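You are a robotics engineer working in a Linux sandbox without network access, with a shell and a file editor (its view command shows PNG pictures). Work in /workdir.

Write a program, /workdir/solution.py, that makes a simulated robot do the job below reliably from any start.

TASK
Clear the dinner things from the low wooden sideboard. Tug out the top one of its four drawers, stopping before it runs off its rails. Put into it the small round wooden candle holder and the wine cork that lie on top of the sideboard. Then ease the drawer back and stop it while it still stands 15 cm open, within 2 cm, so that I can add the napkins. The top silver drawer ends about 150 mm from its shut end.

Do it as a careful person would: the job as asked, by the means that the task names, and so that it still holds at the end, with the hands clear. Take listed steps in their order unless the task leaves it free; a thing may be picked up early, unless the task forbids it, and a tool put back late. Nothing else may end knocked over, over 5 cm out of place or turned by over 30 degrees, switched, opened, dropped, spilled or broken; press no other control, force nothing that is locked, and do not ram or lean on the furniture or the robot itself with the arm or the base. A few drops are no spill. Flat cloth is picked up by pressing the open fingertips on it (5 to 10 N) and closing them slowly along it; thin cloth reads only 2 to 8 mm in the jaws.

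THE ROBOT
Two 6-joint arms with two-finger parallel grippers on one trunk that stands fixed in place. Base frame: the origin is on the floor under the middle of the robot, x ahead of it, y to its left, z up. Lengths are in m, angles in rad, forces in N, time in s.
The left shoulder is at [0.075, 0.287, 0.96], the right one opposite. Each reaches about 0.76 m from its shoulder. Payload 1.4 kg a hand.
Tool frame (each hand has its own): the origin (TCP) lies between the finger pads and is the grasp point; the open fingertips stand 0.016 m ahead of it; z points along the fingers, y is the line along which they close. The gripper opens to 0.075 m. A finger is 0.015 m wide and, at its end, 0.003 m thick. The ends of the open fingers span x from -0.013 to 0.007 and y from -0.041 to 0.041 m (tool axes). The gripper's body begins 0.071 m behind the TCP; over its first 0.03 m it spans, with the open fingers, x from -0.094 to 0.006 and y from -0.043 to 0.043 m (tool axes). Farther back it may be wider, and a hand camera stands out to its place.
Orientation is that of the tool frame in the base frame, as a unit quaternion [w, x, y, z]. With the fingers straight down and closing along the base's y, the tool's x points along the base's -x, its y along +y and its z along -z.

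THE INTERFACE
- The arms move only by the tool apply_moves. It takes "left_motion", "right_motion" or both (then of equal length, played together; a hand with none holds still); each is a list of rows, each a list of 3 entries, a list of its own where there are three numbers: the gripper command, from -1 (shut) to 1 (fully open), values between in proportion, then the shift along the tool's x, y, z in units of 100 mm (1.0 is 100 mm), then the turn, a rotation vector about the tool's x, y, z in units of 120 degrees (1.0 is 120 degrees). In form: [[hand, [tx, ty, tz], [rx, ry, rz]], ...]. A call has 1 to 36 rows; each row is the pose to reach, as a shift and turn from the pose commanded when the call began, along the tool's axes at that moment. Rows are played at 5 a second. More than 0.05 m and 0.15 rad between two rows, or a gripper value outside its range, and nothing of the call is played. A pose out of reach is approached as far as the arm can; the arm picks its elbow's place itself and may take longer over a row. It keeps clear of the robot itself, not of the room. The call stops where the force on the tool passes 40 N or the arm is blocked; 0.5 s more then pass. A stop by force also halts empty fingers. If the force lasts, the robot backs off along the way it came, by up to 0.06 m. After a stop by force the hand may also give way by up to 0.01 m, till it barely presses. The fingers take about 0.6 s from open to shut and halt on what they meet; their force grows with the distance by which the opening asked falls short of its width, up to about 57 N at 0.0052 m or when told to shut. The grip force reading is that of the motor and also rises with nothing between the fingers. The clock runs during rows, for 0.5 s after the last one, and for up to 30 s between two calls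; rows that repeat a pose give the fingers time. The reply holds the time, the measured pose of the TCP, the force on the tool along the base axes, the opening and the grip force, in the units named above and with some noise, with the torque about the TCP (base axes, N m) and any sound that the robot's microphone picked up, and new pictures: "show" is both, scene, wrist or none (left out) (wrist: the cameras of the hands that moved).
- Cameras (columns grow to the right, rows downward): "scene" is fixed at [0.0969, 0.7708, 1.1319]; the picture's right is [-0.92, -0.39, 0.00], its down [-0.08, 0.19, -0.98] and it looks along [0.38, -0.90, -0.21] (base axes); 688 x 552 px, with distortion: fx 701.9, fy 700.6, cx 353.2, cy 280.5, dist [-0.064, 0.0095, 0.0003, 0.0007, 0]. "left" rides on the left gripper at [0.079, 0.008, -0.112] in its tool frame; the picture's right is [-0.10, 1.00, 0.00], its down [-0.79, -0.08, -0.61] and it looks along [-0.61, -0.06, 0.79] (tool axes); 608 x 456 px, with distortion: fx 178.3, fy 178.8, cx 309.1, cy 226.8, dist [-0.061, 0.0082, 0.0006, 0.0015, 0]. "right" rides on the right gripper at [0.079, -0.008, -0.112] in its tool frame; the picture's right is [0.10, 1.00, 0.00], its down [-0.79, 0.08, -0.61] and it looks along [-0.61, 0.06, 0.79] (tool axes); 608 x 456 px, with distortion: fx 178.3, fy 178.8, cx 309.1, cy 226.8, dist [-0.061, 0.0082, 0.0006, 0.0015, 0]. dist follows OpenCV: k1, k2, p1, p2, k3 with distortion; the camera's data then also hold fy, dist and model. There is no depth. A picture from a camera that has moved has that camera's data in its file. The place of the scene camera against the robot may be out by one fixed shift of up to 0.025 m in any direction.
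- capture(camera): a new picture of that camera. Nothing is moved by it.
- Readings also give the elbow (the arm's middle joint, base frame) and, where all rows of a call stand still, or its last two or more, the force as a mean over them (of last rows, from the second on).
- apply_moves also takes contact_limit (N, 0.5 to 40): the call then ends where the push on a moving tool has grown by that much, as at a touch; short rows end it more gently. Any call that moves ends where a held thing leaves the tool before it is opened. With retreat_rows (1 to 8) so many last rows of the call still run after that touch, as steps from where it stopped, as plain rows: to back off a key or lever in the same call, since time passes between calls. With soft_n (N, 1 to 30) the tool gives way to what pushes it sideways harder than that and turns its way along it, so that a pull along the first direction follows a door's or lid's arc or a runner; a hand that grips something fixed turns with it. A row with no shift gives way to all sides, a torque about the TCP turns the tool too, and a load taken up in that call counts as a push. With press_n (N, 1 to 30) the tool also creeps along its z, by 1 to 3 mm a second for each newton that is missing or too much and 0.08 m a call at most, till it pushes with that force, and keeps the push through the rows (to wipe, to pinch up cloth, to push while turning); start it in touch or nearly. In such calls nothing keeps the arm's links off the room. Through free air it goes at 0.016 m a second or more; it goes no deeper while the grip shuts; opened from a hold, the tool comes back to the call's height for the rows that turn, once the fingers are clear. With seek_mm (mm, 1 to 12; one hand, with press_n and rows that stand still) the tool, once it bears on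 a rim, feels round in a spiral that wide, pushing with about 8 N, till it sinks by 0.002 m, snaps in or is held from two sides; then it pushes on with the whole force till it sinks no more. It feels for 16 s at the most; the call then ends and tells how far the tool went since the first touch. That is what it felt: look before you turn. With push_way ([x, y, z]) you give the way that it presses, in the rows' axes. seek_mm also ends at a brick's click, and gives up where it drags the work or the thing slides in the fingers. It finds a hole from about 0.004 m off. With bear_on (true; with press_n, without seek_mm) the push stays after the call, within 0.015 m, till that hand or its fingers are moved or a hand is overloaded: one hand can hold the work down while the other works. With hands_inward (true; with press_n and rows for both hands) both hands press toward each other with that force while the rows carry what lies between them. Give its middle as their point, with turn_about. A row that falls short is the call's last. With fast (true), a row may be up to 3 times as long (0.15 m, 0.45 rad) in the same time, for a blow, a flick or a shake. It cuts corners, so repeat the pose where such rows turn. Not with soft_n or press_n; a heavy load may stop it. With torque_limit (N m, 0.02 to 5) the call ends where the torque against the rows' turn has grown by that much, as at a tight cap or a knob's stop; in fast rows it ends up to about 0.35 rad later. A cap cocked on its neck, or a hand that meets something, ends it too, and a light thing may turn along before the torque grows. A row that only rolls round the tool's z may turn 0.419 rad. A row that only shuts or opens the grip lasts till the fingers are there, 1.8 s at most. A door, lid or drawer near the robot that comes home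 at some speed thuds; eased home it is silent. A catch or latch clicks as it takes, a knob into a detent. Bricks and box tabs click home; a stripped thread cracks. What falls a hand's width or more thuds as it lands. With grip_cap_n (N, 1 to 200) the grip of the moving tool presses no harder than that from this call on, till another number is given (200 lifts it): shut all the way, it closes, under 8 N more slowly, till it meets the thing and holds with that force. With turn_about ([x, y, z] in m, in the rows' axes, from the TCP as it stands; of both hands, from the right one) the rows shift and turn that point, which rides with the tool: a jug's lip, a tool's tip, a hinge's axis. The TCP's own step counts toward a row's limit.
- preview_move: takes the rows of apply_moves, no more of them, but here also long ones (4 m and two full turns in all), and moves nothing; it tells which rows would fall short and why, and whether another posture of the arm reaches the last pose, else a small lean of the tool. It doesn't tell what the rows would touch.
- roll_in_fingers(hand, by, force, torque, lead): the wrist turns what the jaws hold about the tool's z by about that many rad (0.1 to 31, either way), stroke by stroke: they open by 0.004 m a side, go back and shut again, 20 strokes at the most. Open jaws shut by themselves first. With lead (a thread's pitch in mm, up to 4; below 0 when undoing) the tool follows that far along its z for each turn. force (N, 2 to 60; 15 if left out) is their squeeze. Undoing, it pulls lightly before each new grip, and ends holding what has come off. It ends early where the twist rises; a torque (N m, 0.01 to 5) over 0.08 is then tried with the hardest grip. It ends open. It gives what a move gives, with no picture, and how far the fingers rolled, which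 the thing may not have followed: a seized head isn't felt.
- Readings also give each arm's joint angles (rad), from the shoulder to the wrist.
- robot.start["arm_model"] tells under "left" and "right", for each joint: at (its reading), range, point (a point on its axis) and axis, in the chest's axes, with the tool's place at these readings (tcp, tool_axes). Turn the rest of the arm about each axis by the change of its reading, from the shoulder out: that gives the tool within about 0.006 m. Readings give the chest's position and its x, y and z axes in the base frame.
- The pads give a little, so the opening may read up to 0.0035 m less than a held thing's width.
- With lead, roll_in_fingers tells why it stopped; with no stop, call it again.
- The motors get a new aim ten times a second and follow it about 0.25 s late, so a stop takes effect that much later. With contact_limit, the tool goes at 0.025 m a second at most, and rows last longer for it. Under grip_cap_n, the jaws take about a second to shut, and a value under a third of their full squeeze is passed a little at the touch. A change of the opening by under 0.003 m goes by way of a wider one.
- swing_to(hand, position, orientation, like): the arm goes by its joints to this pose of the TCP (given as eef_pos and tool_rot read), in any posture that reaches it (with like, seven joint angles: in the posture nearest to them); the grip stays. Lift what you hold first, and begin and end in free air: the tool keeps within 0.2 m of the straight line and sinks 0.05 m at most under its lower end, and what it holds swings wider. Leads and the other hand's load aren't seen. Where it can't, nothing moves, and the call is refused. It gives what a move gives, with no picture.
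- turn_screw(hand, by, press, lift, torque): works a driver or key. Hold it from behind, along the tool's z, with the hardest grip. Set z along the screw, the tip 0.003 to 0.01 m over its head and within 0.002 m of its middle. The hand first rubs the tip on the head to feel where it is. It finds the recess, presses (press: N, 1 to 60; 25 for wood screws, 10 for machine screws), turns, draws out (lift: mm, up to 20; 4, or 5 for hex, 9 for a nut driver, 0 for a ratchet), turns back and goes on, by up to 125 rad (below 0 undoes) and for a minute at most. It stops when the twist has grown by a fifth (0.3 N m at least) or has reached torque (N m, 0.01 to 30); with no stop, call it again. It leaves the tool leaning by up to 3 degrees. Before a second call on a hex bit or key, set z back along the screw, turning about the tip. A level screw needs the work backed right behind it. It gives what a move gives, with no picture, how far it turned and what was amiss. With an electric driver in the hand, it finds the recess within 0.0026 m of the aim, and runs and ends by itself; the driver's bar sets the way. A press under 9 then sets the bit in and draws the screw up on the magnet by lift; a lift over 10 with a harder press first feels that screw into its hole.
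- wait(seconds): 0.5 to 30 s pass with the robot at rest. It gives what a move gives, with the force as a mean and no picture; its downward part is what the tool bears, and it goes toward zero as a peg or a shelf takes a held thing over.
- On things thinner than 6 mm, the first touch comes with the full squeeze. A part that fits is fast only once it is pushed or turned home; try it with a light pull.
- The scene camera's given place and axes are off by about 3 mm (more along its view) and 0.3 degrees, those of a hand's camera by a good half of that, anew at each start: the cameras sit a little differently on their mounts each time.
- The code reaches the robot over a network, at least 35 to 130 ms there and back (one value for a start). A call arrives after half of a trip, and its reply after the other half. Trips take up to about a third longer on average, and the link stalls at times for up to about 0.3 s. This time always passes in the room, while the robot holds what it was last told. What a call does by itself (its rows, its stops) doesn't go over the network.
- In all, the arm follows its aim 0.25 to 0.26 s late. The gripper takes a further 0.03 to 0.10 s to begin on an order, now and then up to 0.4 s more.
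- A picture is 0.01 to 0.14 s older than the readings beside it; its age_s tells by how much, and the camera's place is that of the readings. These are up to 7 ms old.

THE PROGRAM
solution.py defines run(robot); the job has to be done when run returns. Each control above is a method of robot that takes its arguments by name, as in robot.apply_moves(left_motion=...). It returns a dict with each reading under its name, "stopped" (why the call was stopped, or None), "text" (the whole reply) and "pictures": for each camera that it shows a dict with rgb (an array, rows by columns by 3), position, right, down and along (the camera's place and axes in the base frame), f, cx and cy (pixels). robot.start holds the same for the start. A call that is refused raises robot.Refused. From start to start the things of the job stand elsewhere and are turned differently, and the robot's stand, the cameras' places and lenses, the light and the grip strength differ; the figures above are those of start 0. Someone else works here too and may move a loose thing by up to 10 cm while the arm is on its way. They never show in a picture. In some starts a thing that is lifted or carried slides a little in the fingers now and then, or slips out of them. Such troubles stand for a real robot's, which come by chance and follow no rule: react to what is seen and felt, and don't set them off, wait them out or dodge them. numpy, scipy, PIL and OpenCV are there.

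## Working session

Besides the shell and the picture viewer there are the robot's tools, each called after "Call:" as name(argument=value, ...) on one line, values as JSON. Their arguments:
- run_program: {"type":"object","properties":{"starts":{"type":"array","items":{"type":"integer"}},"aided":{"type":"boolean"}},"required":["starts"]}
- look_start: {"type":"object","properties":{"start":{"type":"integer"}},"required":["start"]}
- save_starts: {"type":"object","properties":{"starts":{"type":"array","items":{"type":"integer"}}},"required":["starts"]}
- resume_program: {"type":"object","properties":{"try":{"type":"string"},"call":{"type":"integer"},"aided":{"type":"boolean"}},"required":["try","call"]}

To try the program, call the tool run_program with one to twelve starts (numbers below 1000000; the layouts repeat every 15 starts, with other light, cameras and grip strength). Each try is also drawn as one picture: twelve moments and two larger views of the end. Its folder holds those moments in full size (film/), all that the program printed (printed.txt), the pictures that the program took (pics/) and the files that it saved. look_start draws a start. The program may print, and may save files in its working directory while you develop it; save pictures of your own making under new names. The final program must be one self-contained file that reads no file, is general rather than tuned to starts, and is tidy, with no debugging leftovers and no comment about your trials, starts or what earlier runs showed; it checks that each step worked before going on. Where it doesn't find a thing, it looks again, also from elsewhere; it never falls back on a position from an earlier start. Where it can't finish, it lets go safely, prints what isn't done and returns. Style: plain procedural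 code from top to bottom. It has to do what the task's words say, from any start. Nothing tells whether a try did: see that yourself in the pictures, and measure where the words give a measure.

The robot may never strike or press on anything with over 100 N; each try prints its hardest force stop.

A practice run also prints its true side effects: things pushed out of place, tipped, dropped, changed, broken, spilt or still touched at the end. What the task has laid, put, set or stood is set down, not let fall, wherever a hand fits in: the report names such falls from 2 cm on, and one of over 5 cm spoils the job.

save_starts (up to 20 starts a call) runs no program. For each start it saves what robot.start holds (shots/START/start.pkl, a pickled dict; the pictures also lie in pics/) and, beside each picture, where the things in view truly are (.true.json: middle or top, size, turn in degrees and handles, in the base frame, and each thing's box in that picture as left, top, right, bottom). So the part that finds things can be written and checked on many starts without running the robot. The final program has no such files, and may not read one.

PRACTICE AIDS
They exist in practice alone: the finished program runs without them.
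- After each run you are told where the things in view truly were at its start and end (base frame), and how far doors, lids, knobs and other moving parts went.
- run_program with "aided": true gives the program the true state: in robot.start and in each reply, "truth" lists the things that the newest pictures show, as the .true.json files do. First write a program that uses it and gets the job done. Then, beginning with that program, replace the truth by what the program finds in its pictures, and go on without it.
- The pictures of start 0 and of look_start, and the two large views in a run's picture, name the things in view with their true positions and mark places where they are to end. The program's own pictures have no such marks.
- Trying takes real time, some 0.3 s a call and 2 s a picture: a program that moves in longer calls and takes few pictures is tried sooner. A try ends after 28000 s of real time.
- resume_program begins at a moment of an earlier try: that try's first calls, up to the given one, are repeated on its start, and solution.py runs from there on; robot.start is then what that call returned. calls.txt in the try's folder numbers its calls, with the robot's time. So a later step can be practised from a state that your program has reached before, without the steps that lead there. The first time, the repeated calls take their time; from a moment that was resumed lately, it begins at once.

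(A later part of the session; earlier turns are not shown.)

View /workdir/pics/a.png

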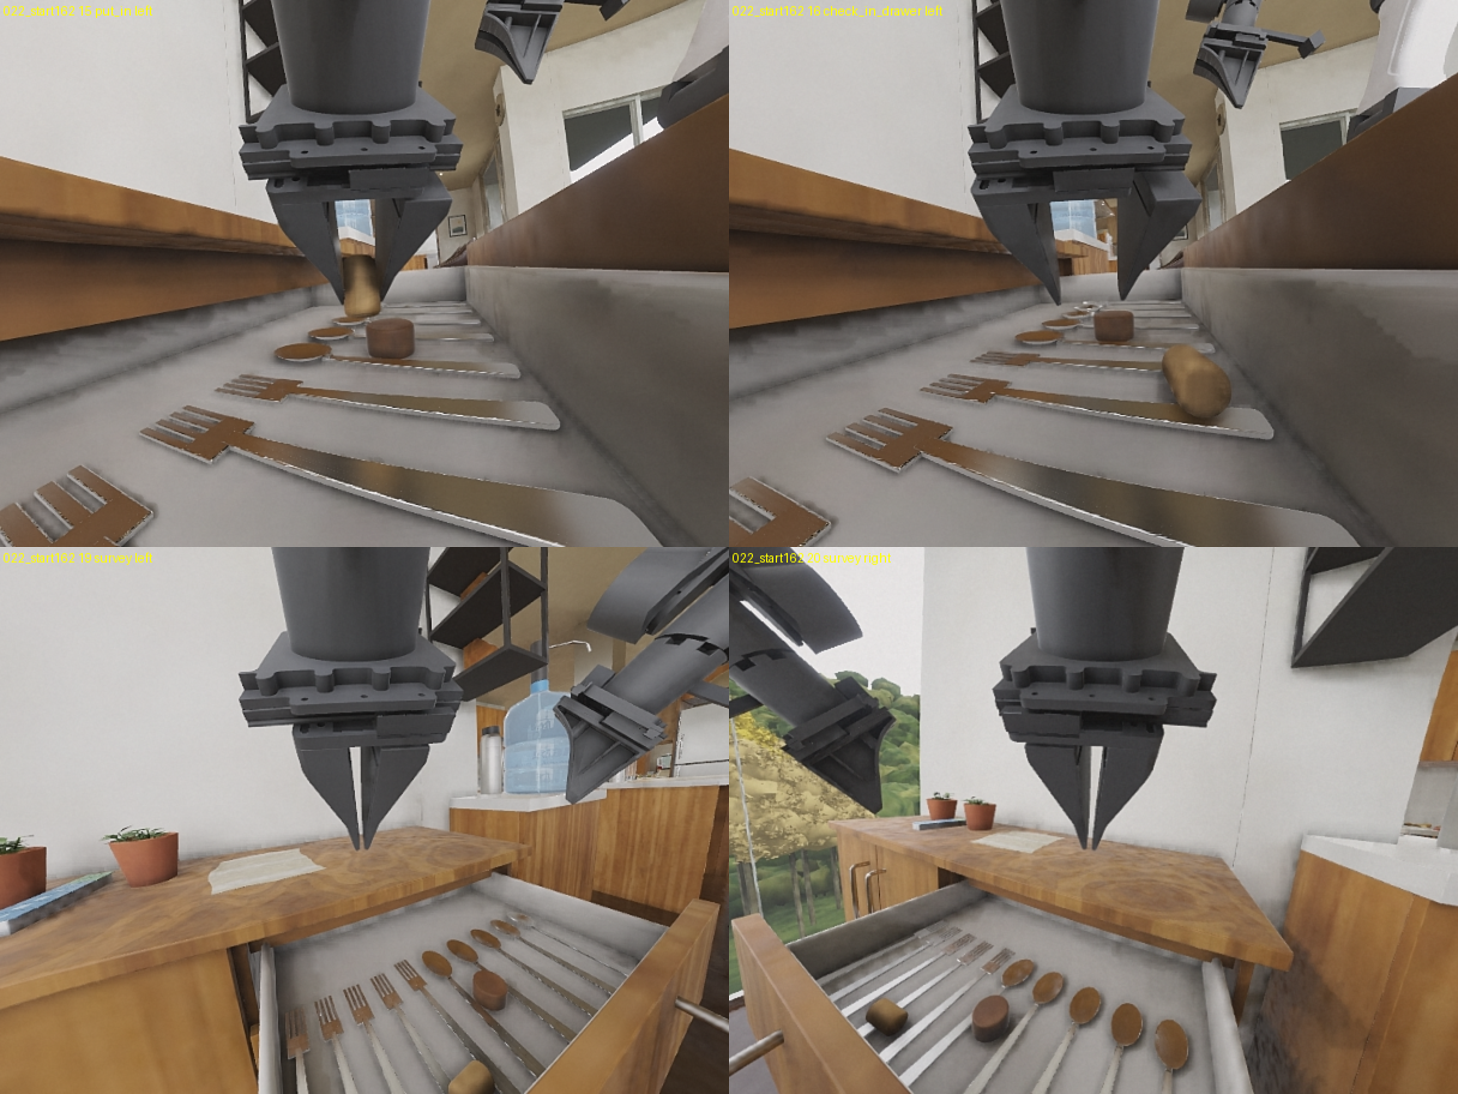

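```bash
cd /workdir && wc main.py && cat fin.sh mk.sh && sed -n 1,420p main.py
```

```text
  988  6236 47607 main.py
grep -v "^ *trace[a-z_]*(" main.py > solution.py
cat main.py dbg.py > solution.py; cp solution.py dev.py
"""Open the sideboard's top drawer, put the candle holder and the cork in, leave it 15 cm open.

All places are in the room frame: the base frame turned square to the sideboard, x into its front.
The arms' readings are off by some degrees, so each hand picture is first squared to the room's
straight edges, and each hand measures with its own camera what it is about to touch.
"""
import cv2
import numpy as np
from scipy.spatial.transform import Rotation

X, Y, Z = np.eye(3)
SIDE = {"left": 1, "right": -1}

# The robot.
FULL_OPENING = 0.075
FINGERTIP = 0.016            # ahead of the TCP
FINGER = np.array([[0.003, 0.001, 0.015], [0.01, 0.024, -0.068], [-0.03, 0.001, -0.075]])   # from its pad's plane
HAND_CAMERA = {hand: np.array([0.086, 0.009 * side, -0.122]) for hand, side in SIDE.items()}
ARM_LENGTH = 0.5155          # from shoulder to wrist, stretched
EASY_REACH = 0.68            # from the shoulder to a thing on the sideboard, seen from above
NEAREST_BAR_X = 0.217        # a hand on the bar still clears the robot's bench here

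# The sideboard, measured from the middle of the top drawer's bar.
BAR_HEIGHT = 0.75            # over the floor
BAR_HALF = 0.11
BAR_RADIUS = 0.006
NEXT_BAR = -0.15 * Z
TOP_Z, TOP_EDGE_X = 0.075, 0.025
TOP_AREA = np.array([[0.015, -0.305], [0.38, 0.32]])
DRAWER_FLOOR_Z, DRAWER_FRONT_X, DRAWER_HALF = -0.058, 0.07, 0.255

# The job. The rails end at 0.31 m.
WIDE_OPEN = 0.26
FINAL_OPEN = 0.15

# Each thing is a cylinder; its tone is brightness, redness and colour strength (see tones_of).
THINGS = {
    "candle holder": {"radius": 0.0205, "height": 0.0235, "glossy": True, "may_lie": False, "faintest": 0.145,
                      "lit": (0.42, 0.131, 0.575), "backlit": (0.25, 0.07, 0.12), "spread": (0.137, 0.026, 0.147)},
    "wine cork": {"radius": 0.0118, "height": 0.0385, "glossy": False, "may_lie": True, "faintest": 0.185,
                  "lit": (0.68, 0.017, 0.555), "backlit": (0.3, 0.0, 0.44), "spread": (0.22, 0.021, 0.06)},
}
# The least scores for a thing to count as seen: just where it was put, somewhere, and beyond doubt.
SEEN_AS_EXPECTED, SEEN, SEEN_WELL = 0.85, 1.0, 1.35
BAR_SEEN = 0.3
BARRED = 100                 # the cost of a plan that can't be carried out


class GiveUp(Exception):
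    """A step that the rest depends on could not be done."""


# ---------------------------------------------------------------- geometry

def unit(vectors):
    return vectors / (np.linalg.norm(vectors, axis=-1, keepdims=True) + 1e-12)


def span(half, step):
    count = round(half / step)
    return np.arange(-count, count + 1) * step


def grid(*axes):
    return np.stack(np.meshgrid(*axes, indexing="ij"), -1).reshape(-1, len(axes))


def heading_of(vector):
    return np.degrees(np.arctan2(vector[1], vector[0]))


def attitude(heading, tilt, roll=0.0):
    """Tool axes for fingers leaning by tilt from straight down toward the heading (degrees)."""
    angles = np.stack(np.broadcast_arrays(heading, 180 - tilt, roll), -1)
    return Rotation.from_euler("ZYZ", angles, degrees=True).as_matrix()


def climb(score, start, steps):
    """Pattern search for the best score near start; each row of steps is one way to move."""
    moves = grid(*[[-1, -0.5, 0, 0.5, 1]] * len(steps)) @ steps
    for scale in (1, 1, 0.5, 0.2):
        tries = start + scale * moves
        values = score(tries)
        start = tries[np.argmax(values)]
    return start, float(values.max())


# ---------------------------------------------------------------- pictures

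def straight_edges(picture, on_hand):
    """For each straight edge: the normal of its plane of sight (base axes), length and doubt."""
    height, width = picture["rgb"].shape[:2]
    f, cx, cy = picture["f"], picture["cx"], picture["cy"]
    lens = np.array([[f, 0, cx], [0, picture["fy"], cy], [0, 0, 1]])
    ideal = np.array([[f, 0, cx + 50], [0, f, cy + 50], [0, 0, 1]])
    us, vs = cv2.initUndistortRectifyMap(lens, np.array(picture["dist"], float), None, ideal,
                                         (width + 100, height + 100), cv2.CV_32FC1)
    green = cv2.remap(np.ascontiguousarray(picture["rgb"][..., 1]), us, vs, cv2.INTER_LINEAR)
    found = cv2.createLineSegmentDetector(cv2.LSD_REFINE_STD, 0.8, 0.6, 1.0).detect(green)[0]
    if found is None:
        raise GiveUp("a camera shows nothing")
    ends = found.reshape(-1, 2, 2)
    length = np.linalg.norm(ends[:, 0] - ends[:, 1], axis=1)
    column, row = np.clip(ends.mean(1), 0, [width + 99, height + 99]).astype(int).T
    u, v = us[row, column], vs[row, column]
    keep = (length > 14) & (u > 4) & (u < width - 5) & (v > 4) & (v < height - 5)
    if on_hand:
        down_the_gripper = (v - cy) / f + 0.18
        gripper_half = np.minimum(0.8, 0.35 + 1.1 * down_the_gripper)
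        keep &= (down_the_gripper < 0) | (np.abs(u - cx) / f > gripper_half)
    rays = unit(np.concatenate([ends[keep] - ideal[:2, 2], np.full((keep.sum(), 2, 1), f)], 2))
    normals = np.cross(rays[:, 0], rays[:, 1])
    doubt = 0.003 + 0.35 / np.sqrt(length[keep] * np.linalg.norm(normals, axis=1) * f)
    axes = np.array([picture["right"], picture["down"], picture["along"]])
    return unit(normals) @ axes, length[keep], doubt


def squareness(turns, edges, slack):
    """For each rotation vector: the length of the edges that it lays along x, y or z."""
    normals, length, doubt = edges
    misfit = np.abs(Rotation.from_rotvec(turns).as_matrix() @ normals.T).min(1)
    return np.exp(-0.5 * misfit ** 2 / (doubt ** 2 + slack ** 2)) @ length


def room_axes(pictures):
    """The turn from the base frame to the room frame."""
    edges = {name: straight_edges(picture, name in SIDE) for name, picture in pictures.items()}
    pooled = [np.concatenate(part) for part in zip(*edges.values())]
    turns = np.radians(span(40, 1))[:, None] * Z
    turns = turns[np.argmax(squareness(turns, pooled, 0.04))] + np.radians(span(5, 0.1))[:, None] * Z
    return Rotation.from_rotvec(turns[np.argmax(squareness(turns, edges["scene"], 0))]).as_matrix()


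def tones_of(picture):
    """Brightness, redness and colour strength, with the grey gripper as the white balance."""
    rgb = cv2.GaussianBlur(picture["rgb"].astype(np.float32), (0, 0), 0.6) + 8
    column, row, size = int(picture["cx"]), int(picture["cy"]), int(picture["f"] / 5)
    grey = rgb[row + 3 * size:row + 6 * size, column - size:column + size].mean((0, 1))
    red, green, blue = np.log(rgb / grey).transpose(2, 0, 1)
    bright = rgb[..., 1] / np.percentile(rgb[::4, ::4, 1], 92)
    redness = (red - green) - 0.5 * (green - blue) + 0.19 * (bright - 0.6)
    strength = (red - blue) + 0.43 * (bright - 0.6)
    return np.dstack([bright, redness, strength]).astype(np.float32)


def squared_view(picture, room, tcp, last_skew, drift):
    """A hand picture with its camera turned about the TCP till the room's edges run true.

    That turn, the skew, is expected within about drift degrees of the last one.
    """
    normals, length, doubt = straight_edges(picture, True)
    normals, drift = normals @ room.T, np.radians(drift)
    last = Rotation.from_matrix(last_skew).as_rotvec()
    changes = grid(*[span(2.4, 0.4)] * 3)
    fit = squareness(last + drift * changes, (normals, length, doubt), 0.25 * drift)
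    turn = last + drift * changes[np.argmax(fit * np.exp(-0.04 * (changes ** 2).sum(1)))]
    for scale in (4, 4, 3, 3, 2, 2, 2, 2):
        turned = Rotation.from_rotvec(turn).apply(normals)
        nearest = np.eye(3)[np.abs(turned).argmin(1)]
        misfit, slope = (turned * nearest).sum(1), np.cross(turned, nearest)
        weighted = slope.T / (doubt * (1 + (misfit / (scale * doubt)) ** 2)) ** 2
        turn = turn - np.linalg.solve(weighted @ slope + np.eye(3) / drift ** 2,
                                      weighted @ misfit + (turn - last) / drift ** 2)
    skew = Rotation.from_rotvec(turn).as_matrix()
    axes = np.array([picture["right"], picture["down"], picture["along"]]) @ room.T @ skew.T
    eye = tcp + skew @ (room @ picture["position"] - tcp)
    clear = np.pad(np.ones(np.subtract(picture["rgb"].shape[:2], 4), np.uint8), 2)
    return dict(picture, axes=axes, eye=eye, skew=skew, tones=tones_of(picture), clear=clear)


def project(view, points):
    local = (points - view["eye"]) @ view["axes"].T
    x, y = np.moveaxis(np.clip(local[..., :2] / np.maximum(local[..., 2:], 1e-4), -3, 3), -1, 0)
    k1, k2, p1, p2, k3 = view["dist"]
    rr = x * x + y * y
    gain = 1 + rr * (k1 + rr * (k2 + rr * k3))
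    u = view["f"] * (x * gain + 2 * p1 * x * y + p2 * (rr + 2 * x * x)) + view["cx"]
    v = view["fy"] * (y * gain + p1 * (rr + 2 * y * y) + 2 * p2 * x * y) + view["cy"]
    return np.where(rr < 6, u, -1).astype(np.float32), v.astype(np.float32)


def sample(view, points):
    """The tones at an (n, k, 3) array of points, and which of them are in clear view."""
    u, v = project(view, points)
    parts = [cv2.remap(view["tones"], u[i:i + 30000], v[i:i + 30000], cv2.INTER_LINEAR)
             for i in range(0, len(u), 30000)]
    height, width = view["clear"].shape
    clear = view["clear"][np.clip(v + 0.5, 0, height - 1).astype(int), np.clip(u + 0.5, 0, width - 1).astype(int)]
    return np.concatenate(parts), clear > 0


def blank_fingers(view, tcp, axes, width):
    for side in (-1, 1):
        corners = tcp + ((FINGER + width / 2 * Y) * [1, side, 1]) @ axes.T
        cv2.fillConvexPoly(view["clear"], np.stack(project(view, corners), 1).round().astype(np.int32), 0)


# ---------------------------------------------------------------- finding things

def bar_score(view, middles):
    """How well a pale bar with bent ends stands out from wood or floor at each of these places."""
    bend = 0.014
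    angle = np.radians(np.r_[-80, -60, -40, np.zeros(14), 40, 60, 80])[:, None]
    straight = np.r_[-1, -1, -1, np.linspace(-1, 1, 14), 1, 1, 1][:, None] * (BAR_HALF - bend)
    line = middles[:, None] + (straight + bend * np.sin(angle)) * Y + bend * (1 - np.cos(angle)) * X
    sight = line - view["eye"]
    across = unit(np.cross(sight, np.cos(angle) * Y + np.sin(angle) * X))
    blur = 1.2 * np.linalg.norm(sight, axis=2, keepdims=True) / view["f"]
    edges = []
    for way in (across, -across):
        inner, _ = sample(view, line + way * np.maximum(0.7 * BAR_RADIUS - blur, 0))
        outer, inside = sample(view, line + way * (BAR_RADIUS + blur))
        edges.append(np.maximum((inner - outer) @ [1, 0, -1], 0) * inside)
    return np.tanh(np.sqrt(edges[0] * edges[1]) / 0.6).mean(1)


def find_bar(view, guess, slack, shut):
    """The middle of the top bar within slack (x, y, z) of the guess, or None.

    While the drawer is shut, the bar under it is fitted along with it, which fixes the distance.
    """
    def score(middles):
        value = bar_score(view, middles)
        if shut:
            value = 0.6 * value + 0.4 * bar_score(view, middles + NEXT_BAR)
        return value / (1 + 0.1 * (((middles - guess) / np.maximum(slack, 0.001)) ** 2).sum(1))

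    tries = guess + grid(span(slack[0], 0.004), span(slack[1], 0.01), span(slack[2], 0.004))
    start = tries[np.argmax(score(tries))]
    along = unit((start - view["eye"]) * (X + Z))
    steps = [0.008 * along, 0.003 * np.cross(along, Y)] if slack[2] else [0.004 * X]
    middle, value = climb(score, start, np.array(steps + [0.006 * Y]))
    trace("bar", middle, "guess", guess, round(value, 2))
    return middle if value > BAR_SEEN else None


def likeness(tones, thing):
    """From 0 to 1: how near these tones come to the thing's, anywhere between lit and backlit."""
    off = (tones - thing["lit"]) / thing["spread"]
    to_shade = np.subtract(thing["backlit"], thing["lit"]) / thing["spread"]
    shade = np.clip(off @ to_shade / (to_shade @ to_shade + 1), 0, 1)
    return np.exp(-0.5 * (((off - shade[..., None] * to_shade) ** 2).sum(-1) + shade ** 2))


def thing_scores(view, thing, middles, axes, slack=0.0):
    """How well the thing fits the picture at each of these middles and axes, in two scores.

    The first goes mostly by its outline and places it; the second, by its tone too, tells it apart.
    """
    bevel = 0.002
    radius, half = thing["radius"] - bevel, thing["height"] / 2 - bevel
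    sight, axis = (middles - view["eye"])[:, None], axes[:, None]
    side = unit(np.cross(axis, sight))
    lengthwise = np.linspace(-0.9, 0.9, 6)[:, None] * half * axis
    angle = np.radians(np.linspace(35, 145, 6))[:, None]
    points, normals = [], []
    for sign in (-1, 1):
        points.append(sign * radius * side + lengthwise)
        normals.append(np.broadcast_to(sign * side, lengthwise.shape))
        # A glossy end face blends in with the sideboard: its near rim is the edge that shows.
        end_shows = (-sign * (sight * axis).sum(2, keepdims=True) > half) & (not thing["glossy"])
        out = np.cross(side, axis) * np.where(end_shows, 1, -1)
        rim = sign * half * axis + radius * (np.cos(angle) * side + np.sin(angle) * out)
        normal = unit(np.cross(np.cos(angle) * out - np.sin(angle) * side, sight + rim))
        points.append(rim)
        normals.append(normal * np.sign((normal * rim).sum(2, keepdims=True)))
    points, normals = np.concatenate(points, 1), np.concatenate(normals, 1)
    outline = middles[:, None] + points + bevel * normals
    blur = np.maximum(1.3 * np.linalg.norm(sight, axis=2, keepdims=True) / view["f"], slack)
    inner, _ = sample(view, outline - blur * normals)
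    outer, inside = sample(view, outline + blur * normals)
    body, _ = sample(view, middles[:, None] + 0.6 * points[:, ::2])
    around, _ = sample(view, outline[:, ::2] + (blur + 0.003) * normals[:, ::2])
    step = np.linalg.norm((inner - outer).reshape(-1, 8, 3, 3).mean(2) * [1.6, 2, 1.2], axis=2)
    edge = np.exp(np.log(step / (step + 0.2) + 0.05).mean(1))
    tone, apart = likeness(body, thing).mean(1), 1 - 0.7 * likeness(around, thing).mean(1)
    return inside.all(1) * edge * np.array([np.sqrt(tone), tone * apart / thing["faintest"]])


def sightings(view, thing, area, ground):
    """The likeliest places of the thing, best first, on a surface at about this height.

    The area is given by its low and its high (x, y) corner.
    """
    spots = grid(*[np.arange(low, high + 0.001, 0.004) for low, high in area.T])
    found = []
    for lying in ([False, True] if thing["may_lie"] else [False]):
        rise = thing["radius"] if lying else thing["height"] / 2

        def axes_of(tries):
            turn = tries[:, 3:]
            return np.cos(turn) * X + np.sin(turn) * Y if lying else np.ones_like(turn) * Z

        def scores(tries, slack=0.0):
            odds = (0.75 if lying else 1) / (1 + 0.03 * ((tries[:, 2] - rise - ground) / 0.006) ** 2)
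            within = ((tries[:, :2] > area[0] - 0.002) & (tries[:, :2] < area[1] + 0.002)).all(1)
            return within * odds * thing_scores(view, thing, tries[:, :3], axes_of(tries), slack)

        middles = np.concatenate([np.c_[spots, np.full(len(spots), ground + rise + off)]
                                  for off in span(0.012, 0.004)])
        tones, inside = sample(view, middles[:, None] + 0.006 * np.array([Y, -Y, Z, -Z]))
        likely = middles[np.argsort(-(likeness(tones, thing) * inside).mean(1))[:1500 if lying else 6000]]
        turns = np.radians(np.arange(0, 180, 20)) if lying else [0]
        tries = np.concatenate([np.c_[likely, np.full(len(likely), turn)] for turn in turns])
        values = scores(tries, 0.003)[1]
        rays = unit(tries[:, :3] - view["eye"])
        for _ in range(3):
            index = np.argmax(values)
            along = rays[index]
            side = unit(np.cross(Z, along))
            steps = np.zeros((4, 4))
            steps[:3, :3] = 0.008 * along, 0.0015 * side, 0.0015 * np.cross(along, side)
            steps[3, 3] = 0.2
            close_by = tries[index] + grid(span(6, 1), span(4, 1), span(5, 1)) @ steps[:3]
            start = close_by[np.argmax(scores(close_by, 0.0015)[0])]
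            fit, _ = climb(lambda fits: scores(fits)[0], start, steps if lying else steps[:3])
            found.append({"score": scores(fit[None])[1, 0], "foot": fit[:3] - rise * Z,
                          "lying": lying, "axis": axes_of(fit[None])[0]})
            values[np.linalg.norm(np.cross(tries[:, :3] - view["eye"], along), axis=1) < 0.012] = 0
    return sorted(found, key=lambda seen: -seen["score"])


def area_round(foot, half, limits):
    return np.clip(foot[:2] + [[-half], [half]], *limits)


def clutter_at(view, spots, radius):
    """From 0 to 1: how uneven the drawer's plain floor looks within this radius of each spot."""
    disc = grid(span(1, 0.125), span(1, 0.08), [0])
    weight = np.maximum(1 - np.linalg.norm(disc, axis=1), 0)
    weight /= weight.sum()
    tones, inside = sample(view, spots[:, None] + radius * disc)
    mark = tones[..., 2] - np.log(tones[..., 0] + 0.05)
    return np.tanh((np.abs(mark - (mark @ weight)[:, None]) / 0.12 + ~inside) @ weight)


# ---------------------------------------------------------------- moving

def pose(job, hand):
    reply = job["reply"]
    w, x, y, z = reply[hand + "_tool_rot"]
    return job["room"] @ reply[hand + "_eef_pos"], job["room"] @ Rotation.from_quat([x, y, z, w]).as_matrix()


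def opening(job, hand):
    return job["reply"][hand + "_gripper_width"]


def shoulder(job, hand):
    """Where the arm's upright first axis meets the height of its shoulder."""
    return job["room"] @ [0.06, 0.3 * SIDE[hand], 0.96]


def stretch(job, hand, tcp, axes):
    """The distance from shoulder to wrist that this pose (or each of these poses) takes."""
    axes = job["skew"][hand].T @ axes
    fingers = axes[..., 2]
    joint = tcp - 0.1666 * fingers - 0.044 * axes[..., 0] - shoulder(job, hand)
    outward = unit(joint * (X + Y))
    link = unit((fingers * outward).sum(-1, keepdims=True) * outward + fingers * Z)
    return np.linalg.norm(joint - 0.074 * link - 0.02 * outward, axis=-1)


def rein_in_aim(job, hand):
    """The robot drops what it can't reach of a command: keep the noted aim near the reading."""
    (aim, aim_axes), (place, axes) = job["aim"][hand], pose(job, hand)
    turned = Rotation.from_matrix(axes.T @ aim_axes).magnitude() > 0.06
    job["aim"][hand] = place + np.clip(aim - place, -0.007, 0.007), axes if turned else aim_axes


def move(job, paths, step=0.035, rest=1):
    """Lead each hand through its list of (place, tool axes); False if the robot stopped early."""
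    tracks = {hand: [job["aim"][hand]] for hand in paths}
    for leg in zip(*paths.values()):
        changes = []
        for hand, (place, axes) in zip(paths, leg):
            excess = max(stretch(job, hand, place, axes) - ARM_LENGTH, 0)
            place = place - 1.1 * excess * unit((place - shoulder(job, hand)) * (X + Y))
            start, start_axes = tracks[hand][-1]
            turn = Rotation.from_matrix(start_axes.T @ job["skew"][hand].T @ axes).as_rotvec()
            changes.append((hand, start, start_axes, place - start, turn))
        count = 1 + int(max(max(np.linalg.norm(shift) / step, np.linalg.norm(turn) / 0.14)
                            for _, _, _, shift, turn in changes))
        for hand, start, start_axes, shift, turn in changes:
            tracks[hand] += [(start + shift * part, start_axes @ Rotation.from_rotvec(turn * part).as_matrix())
                             for part in np.arange(1, count + 1) / count]
    tracks = {hand: track[1:] + track[-1:] * rest for hand, track in tracks.items()}
    for first in range(0, max(map(len, tracks.values())), 36):
        motions = {}
        for hand, track in tracks.items():
            start, start_axes = job["aim"][hand]
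            grip = float(np.clip(2 * job["jaws"][hand] / FULL_OPENING - 1, -1, 1))
            motions[hand + "_motion"] = [
                [grip, (start_axes.T @ (place - start) / 0.1).tolist(),
                 (Rotation.from_matrix(start_axes.T @ axes).as_rotvec(degrees=True) / 120).tolist()]
                for place, axes in track[first:first + 36]]
        job["reply"] = job["robot"].apply_moves(**motions)
        cut_short = job["reply"]["stopped"] or "out of reach" in job["reply"]["text"]
        for hand, track in tracks.items():
            job["aim"][hand] = pose(job, hand) if cut_short else track[first:first + 36][-1]
            trace_move(job, hand)
        if cut_short:
            return False
    return True


def nudge(job, hand, place, axes, step=0.012):
    """Move so that the reading, not the command, ends at this place."""
    trail = np.clip(job["aim"][hand][0] - pose(job, hand)[0], -0.015, 0.015)
    return move(job, {hand: [(place + trail, axes)]}, step, rest=2)


def shift(job, hand, by, step=0.02, rest=1):
    place, axes = job["aim"][hand]
    return move(job, {hand: [(place + by, job["skew"][hand] @ axes)]}, step, rest)


def feel_down(job, hand):
    """Go down in small steps till the hand no longer follows; how far the aim went on after that."""
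    step, stalled = 0.005, 0
```

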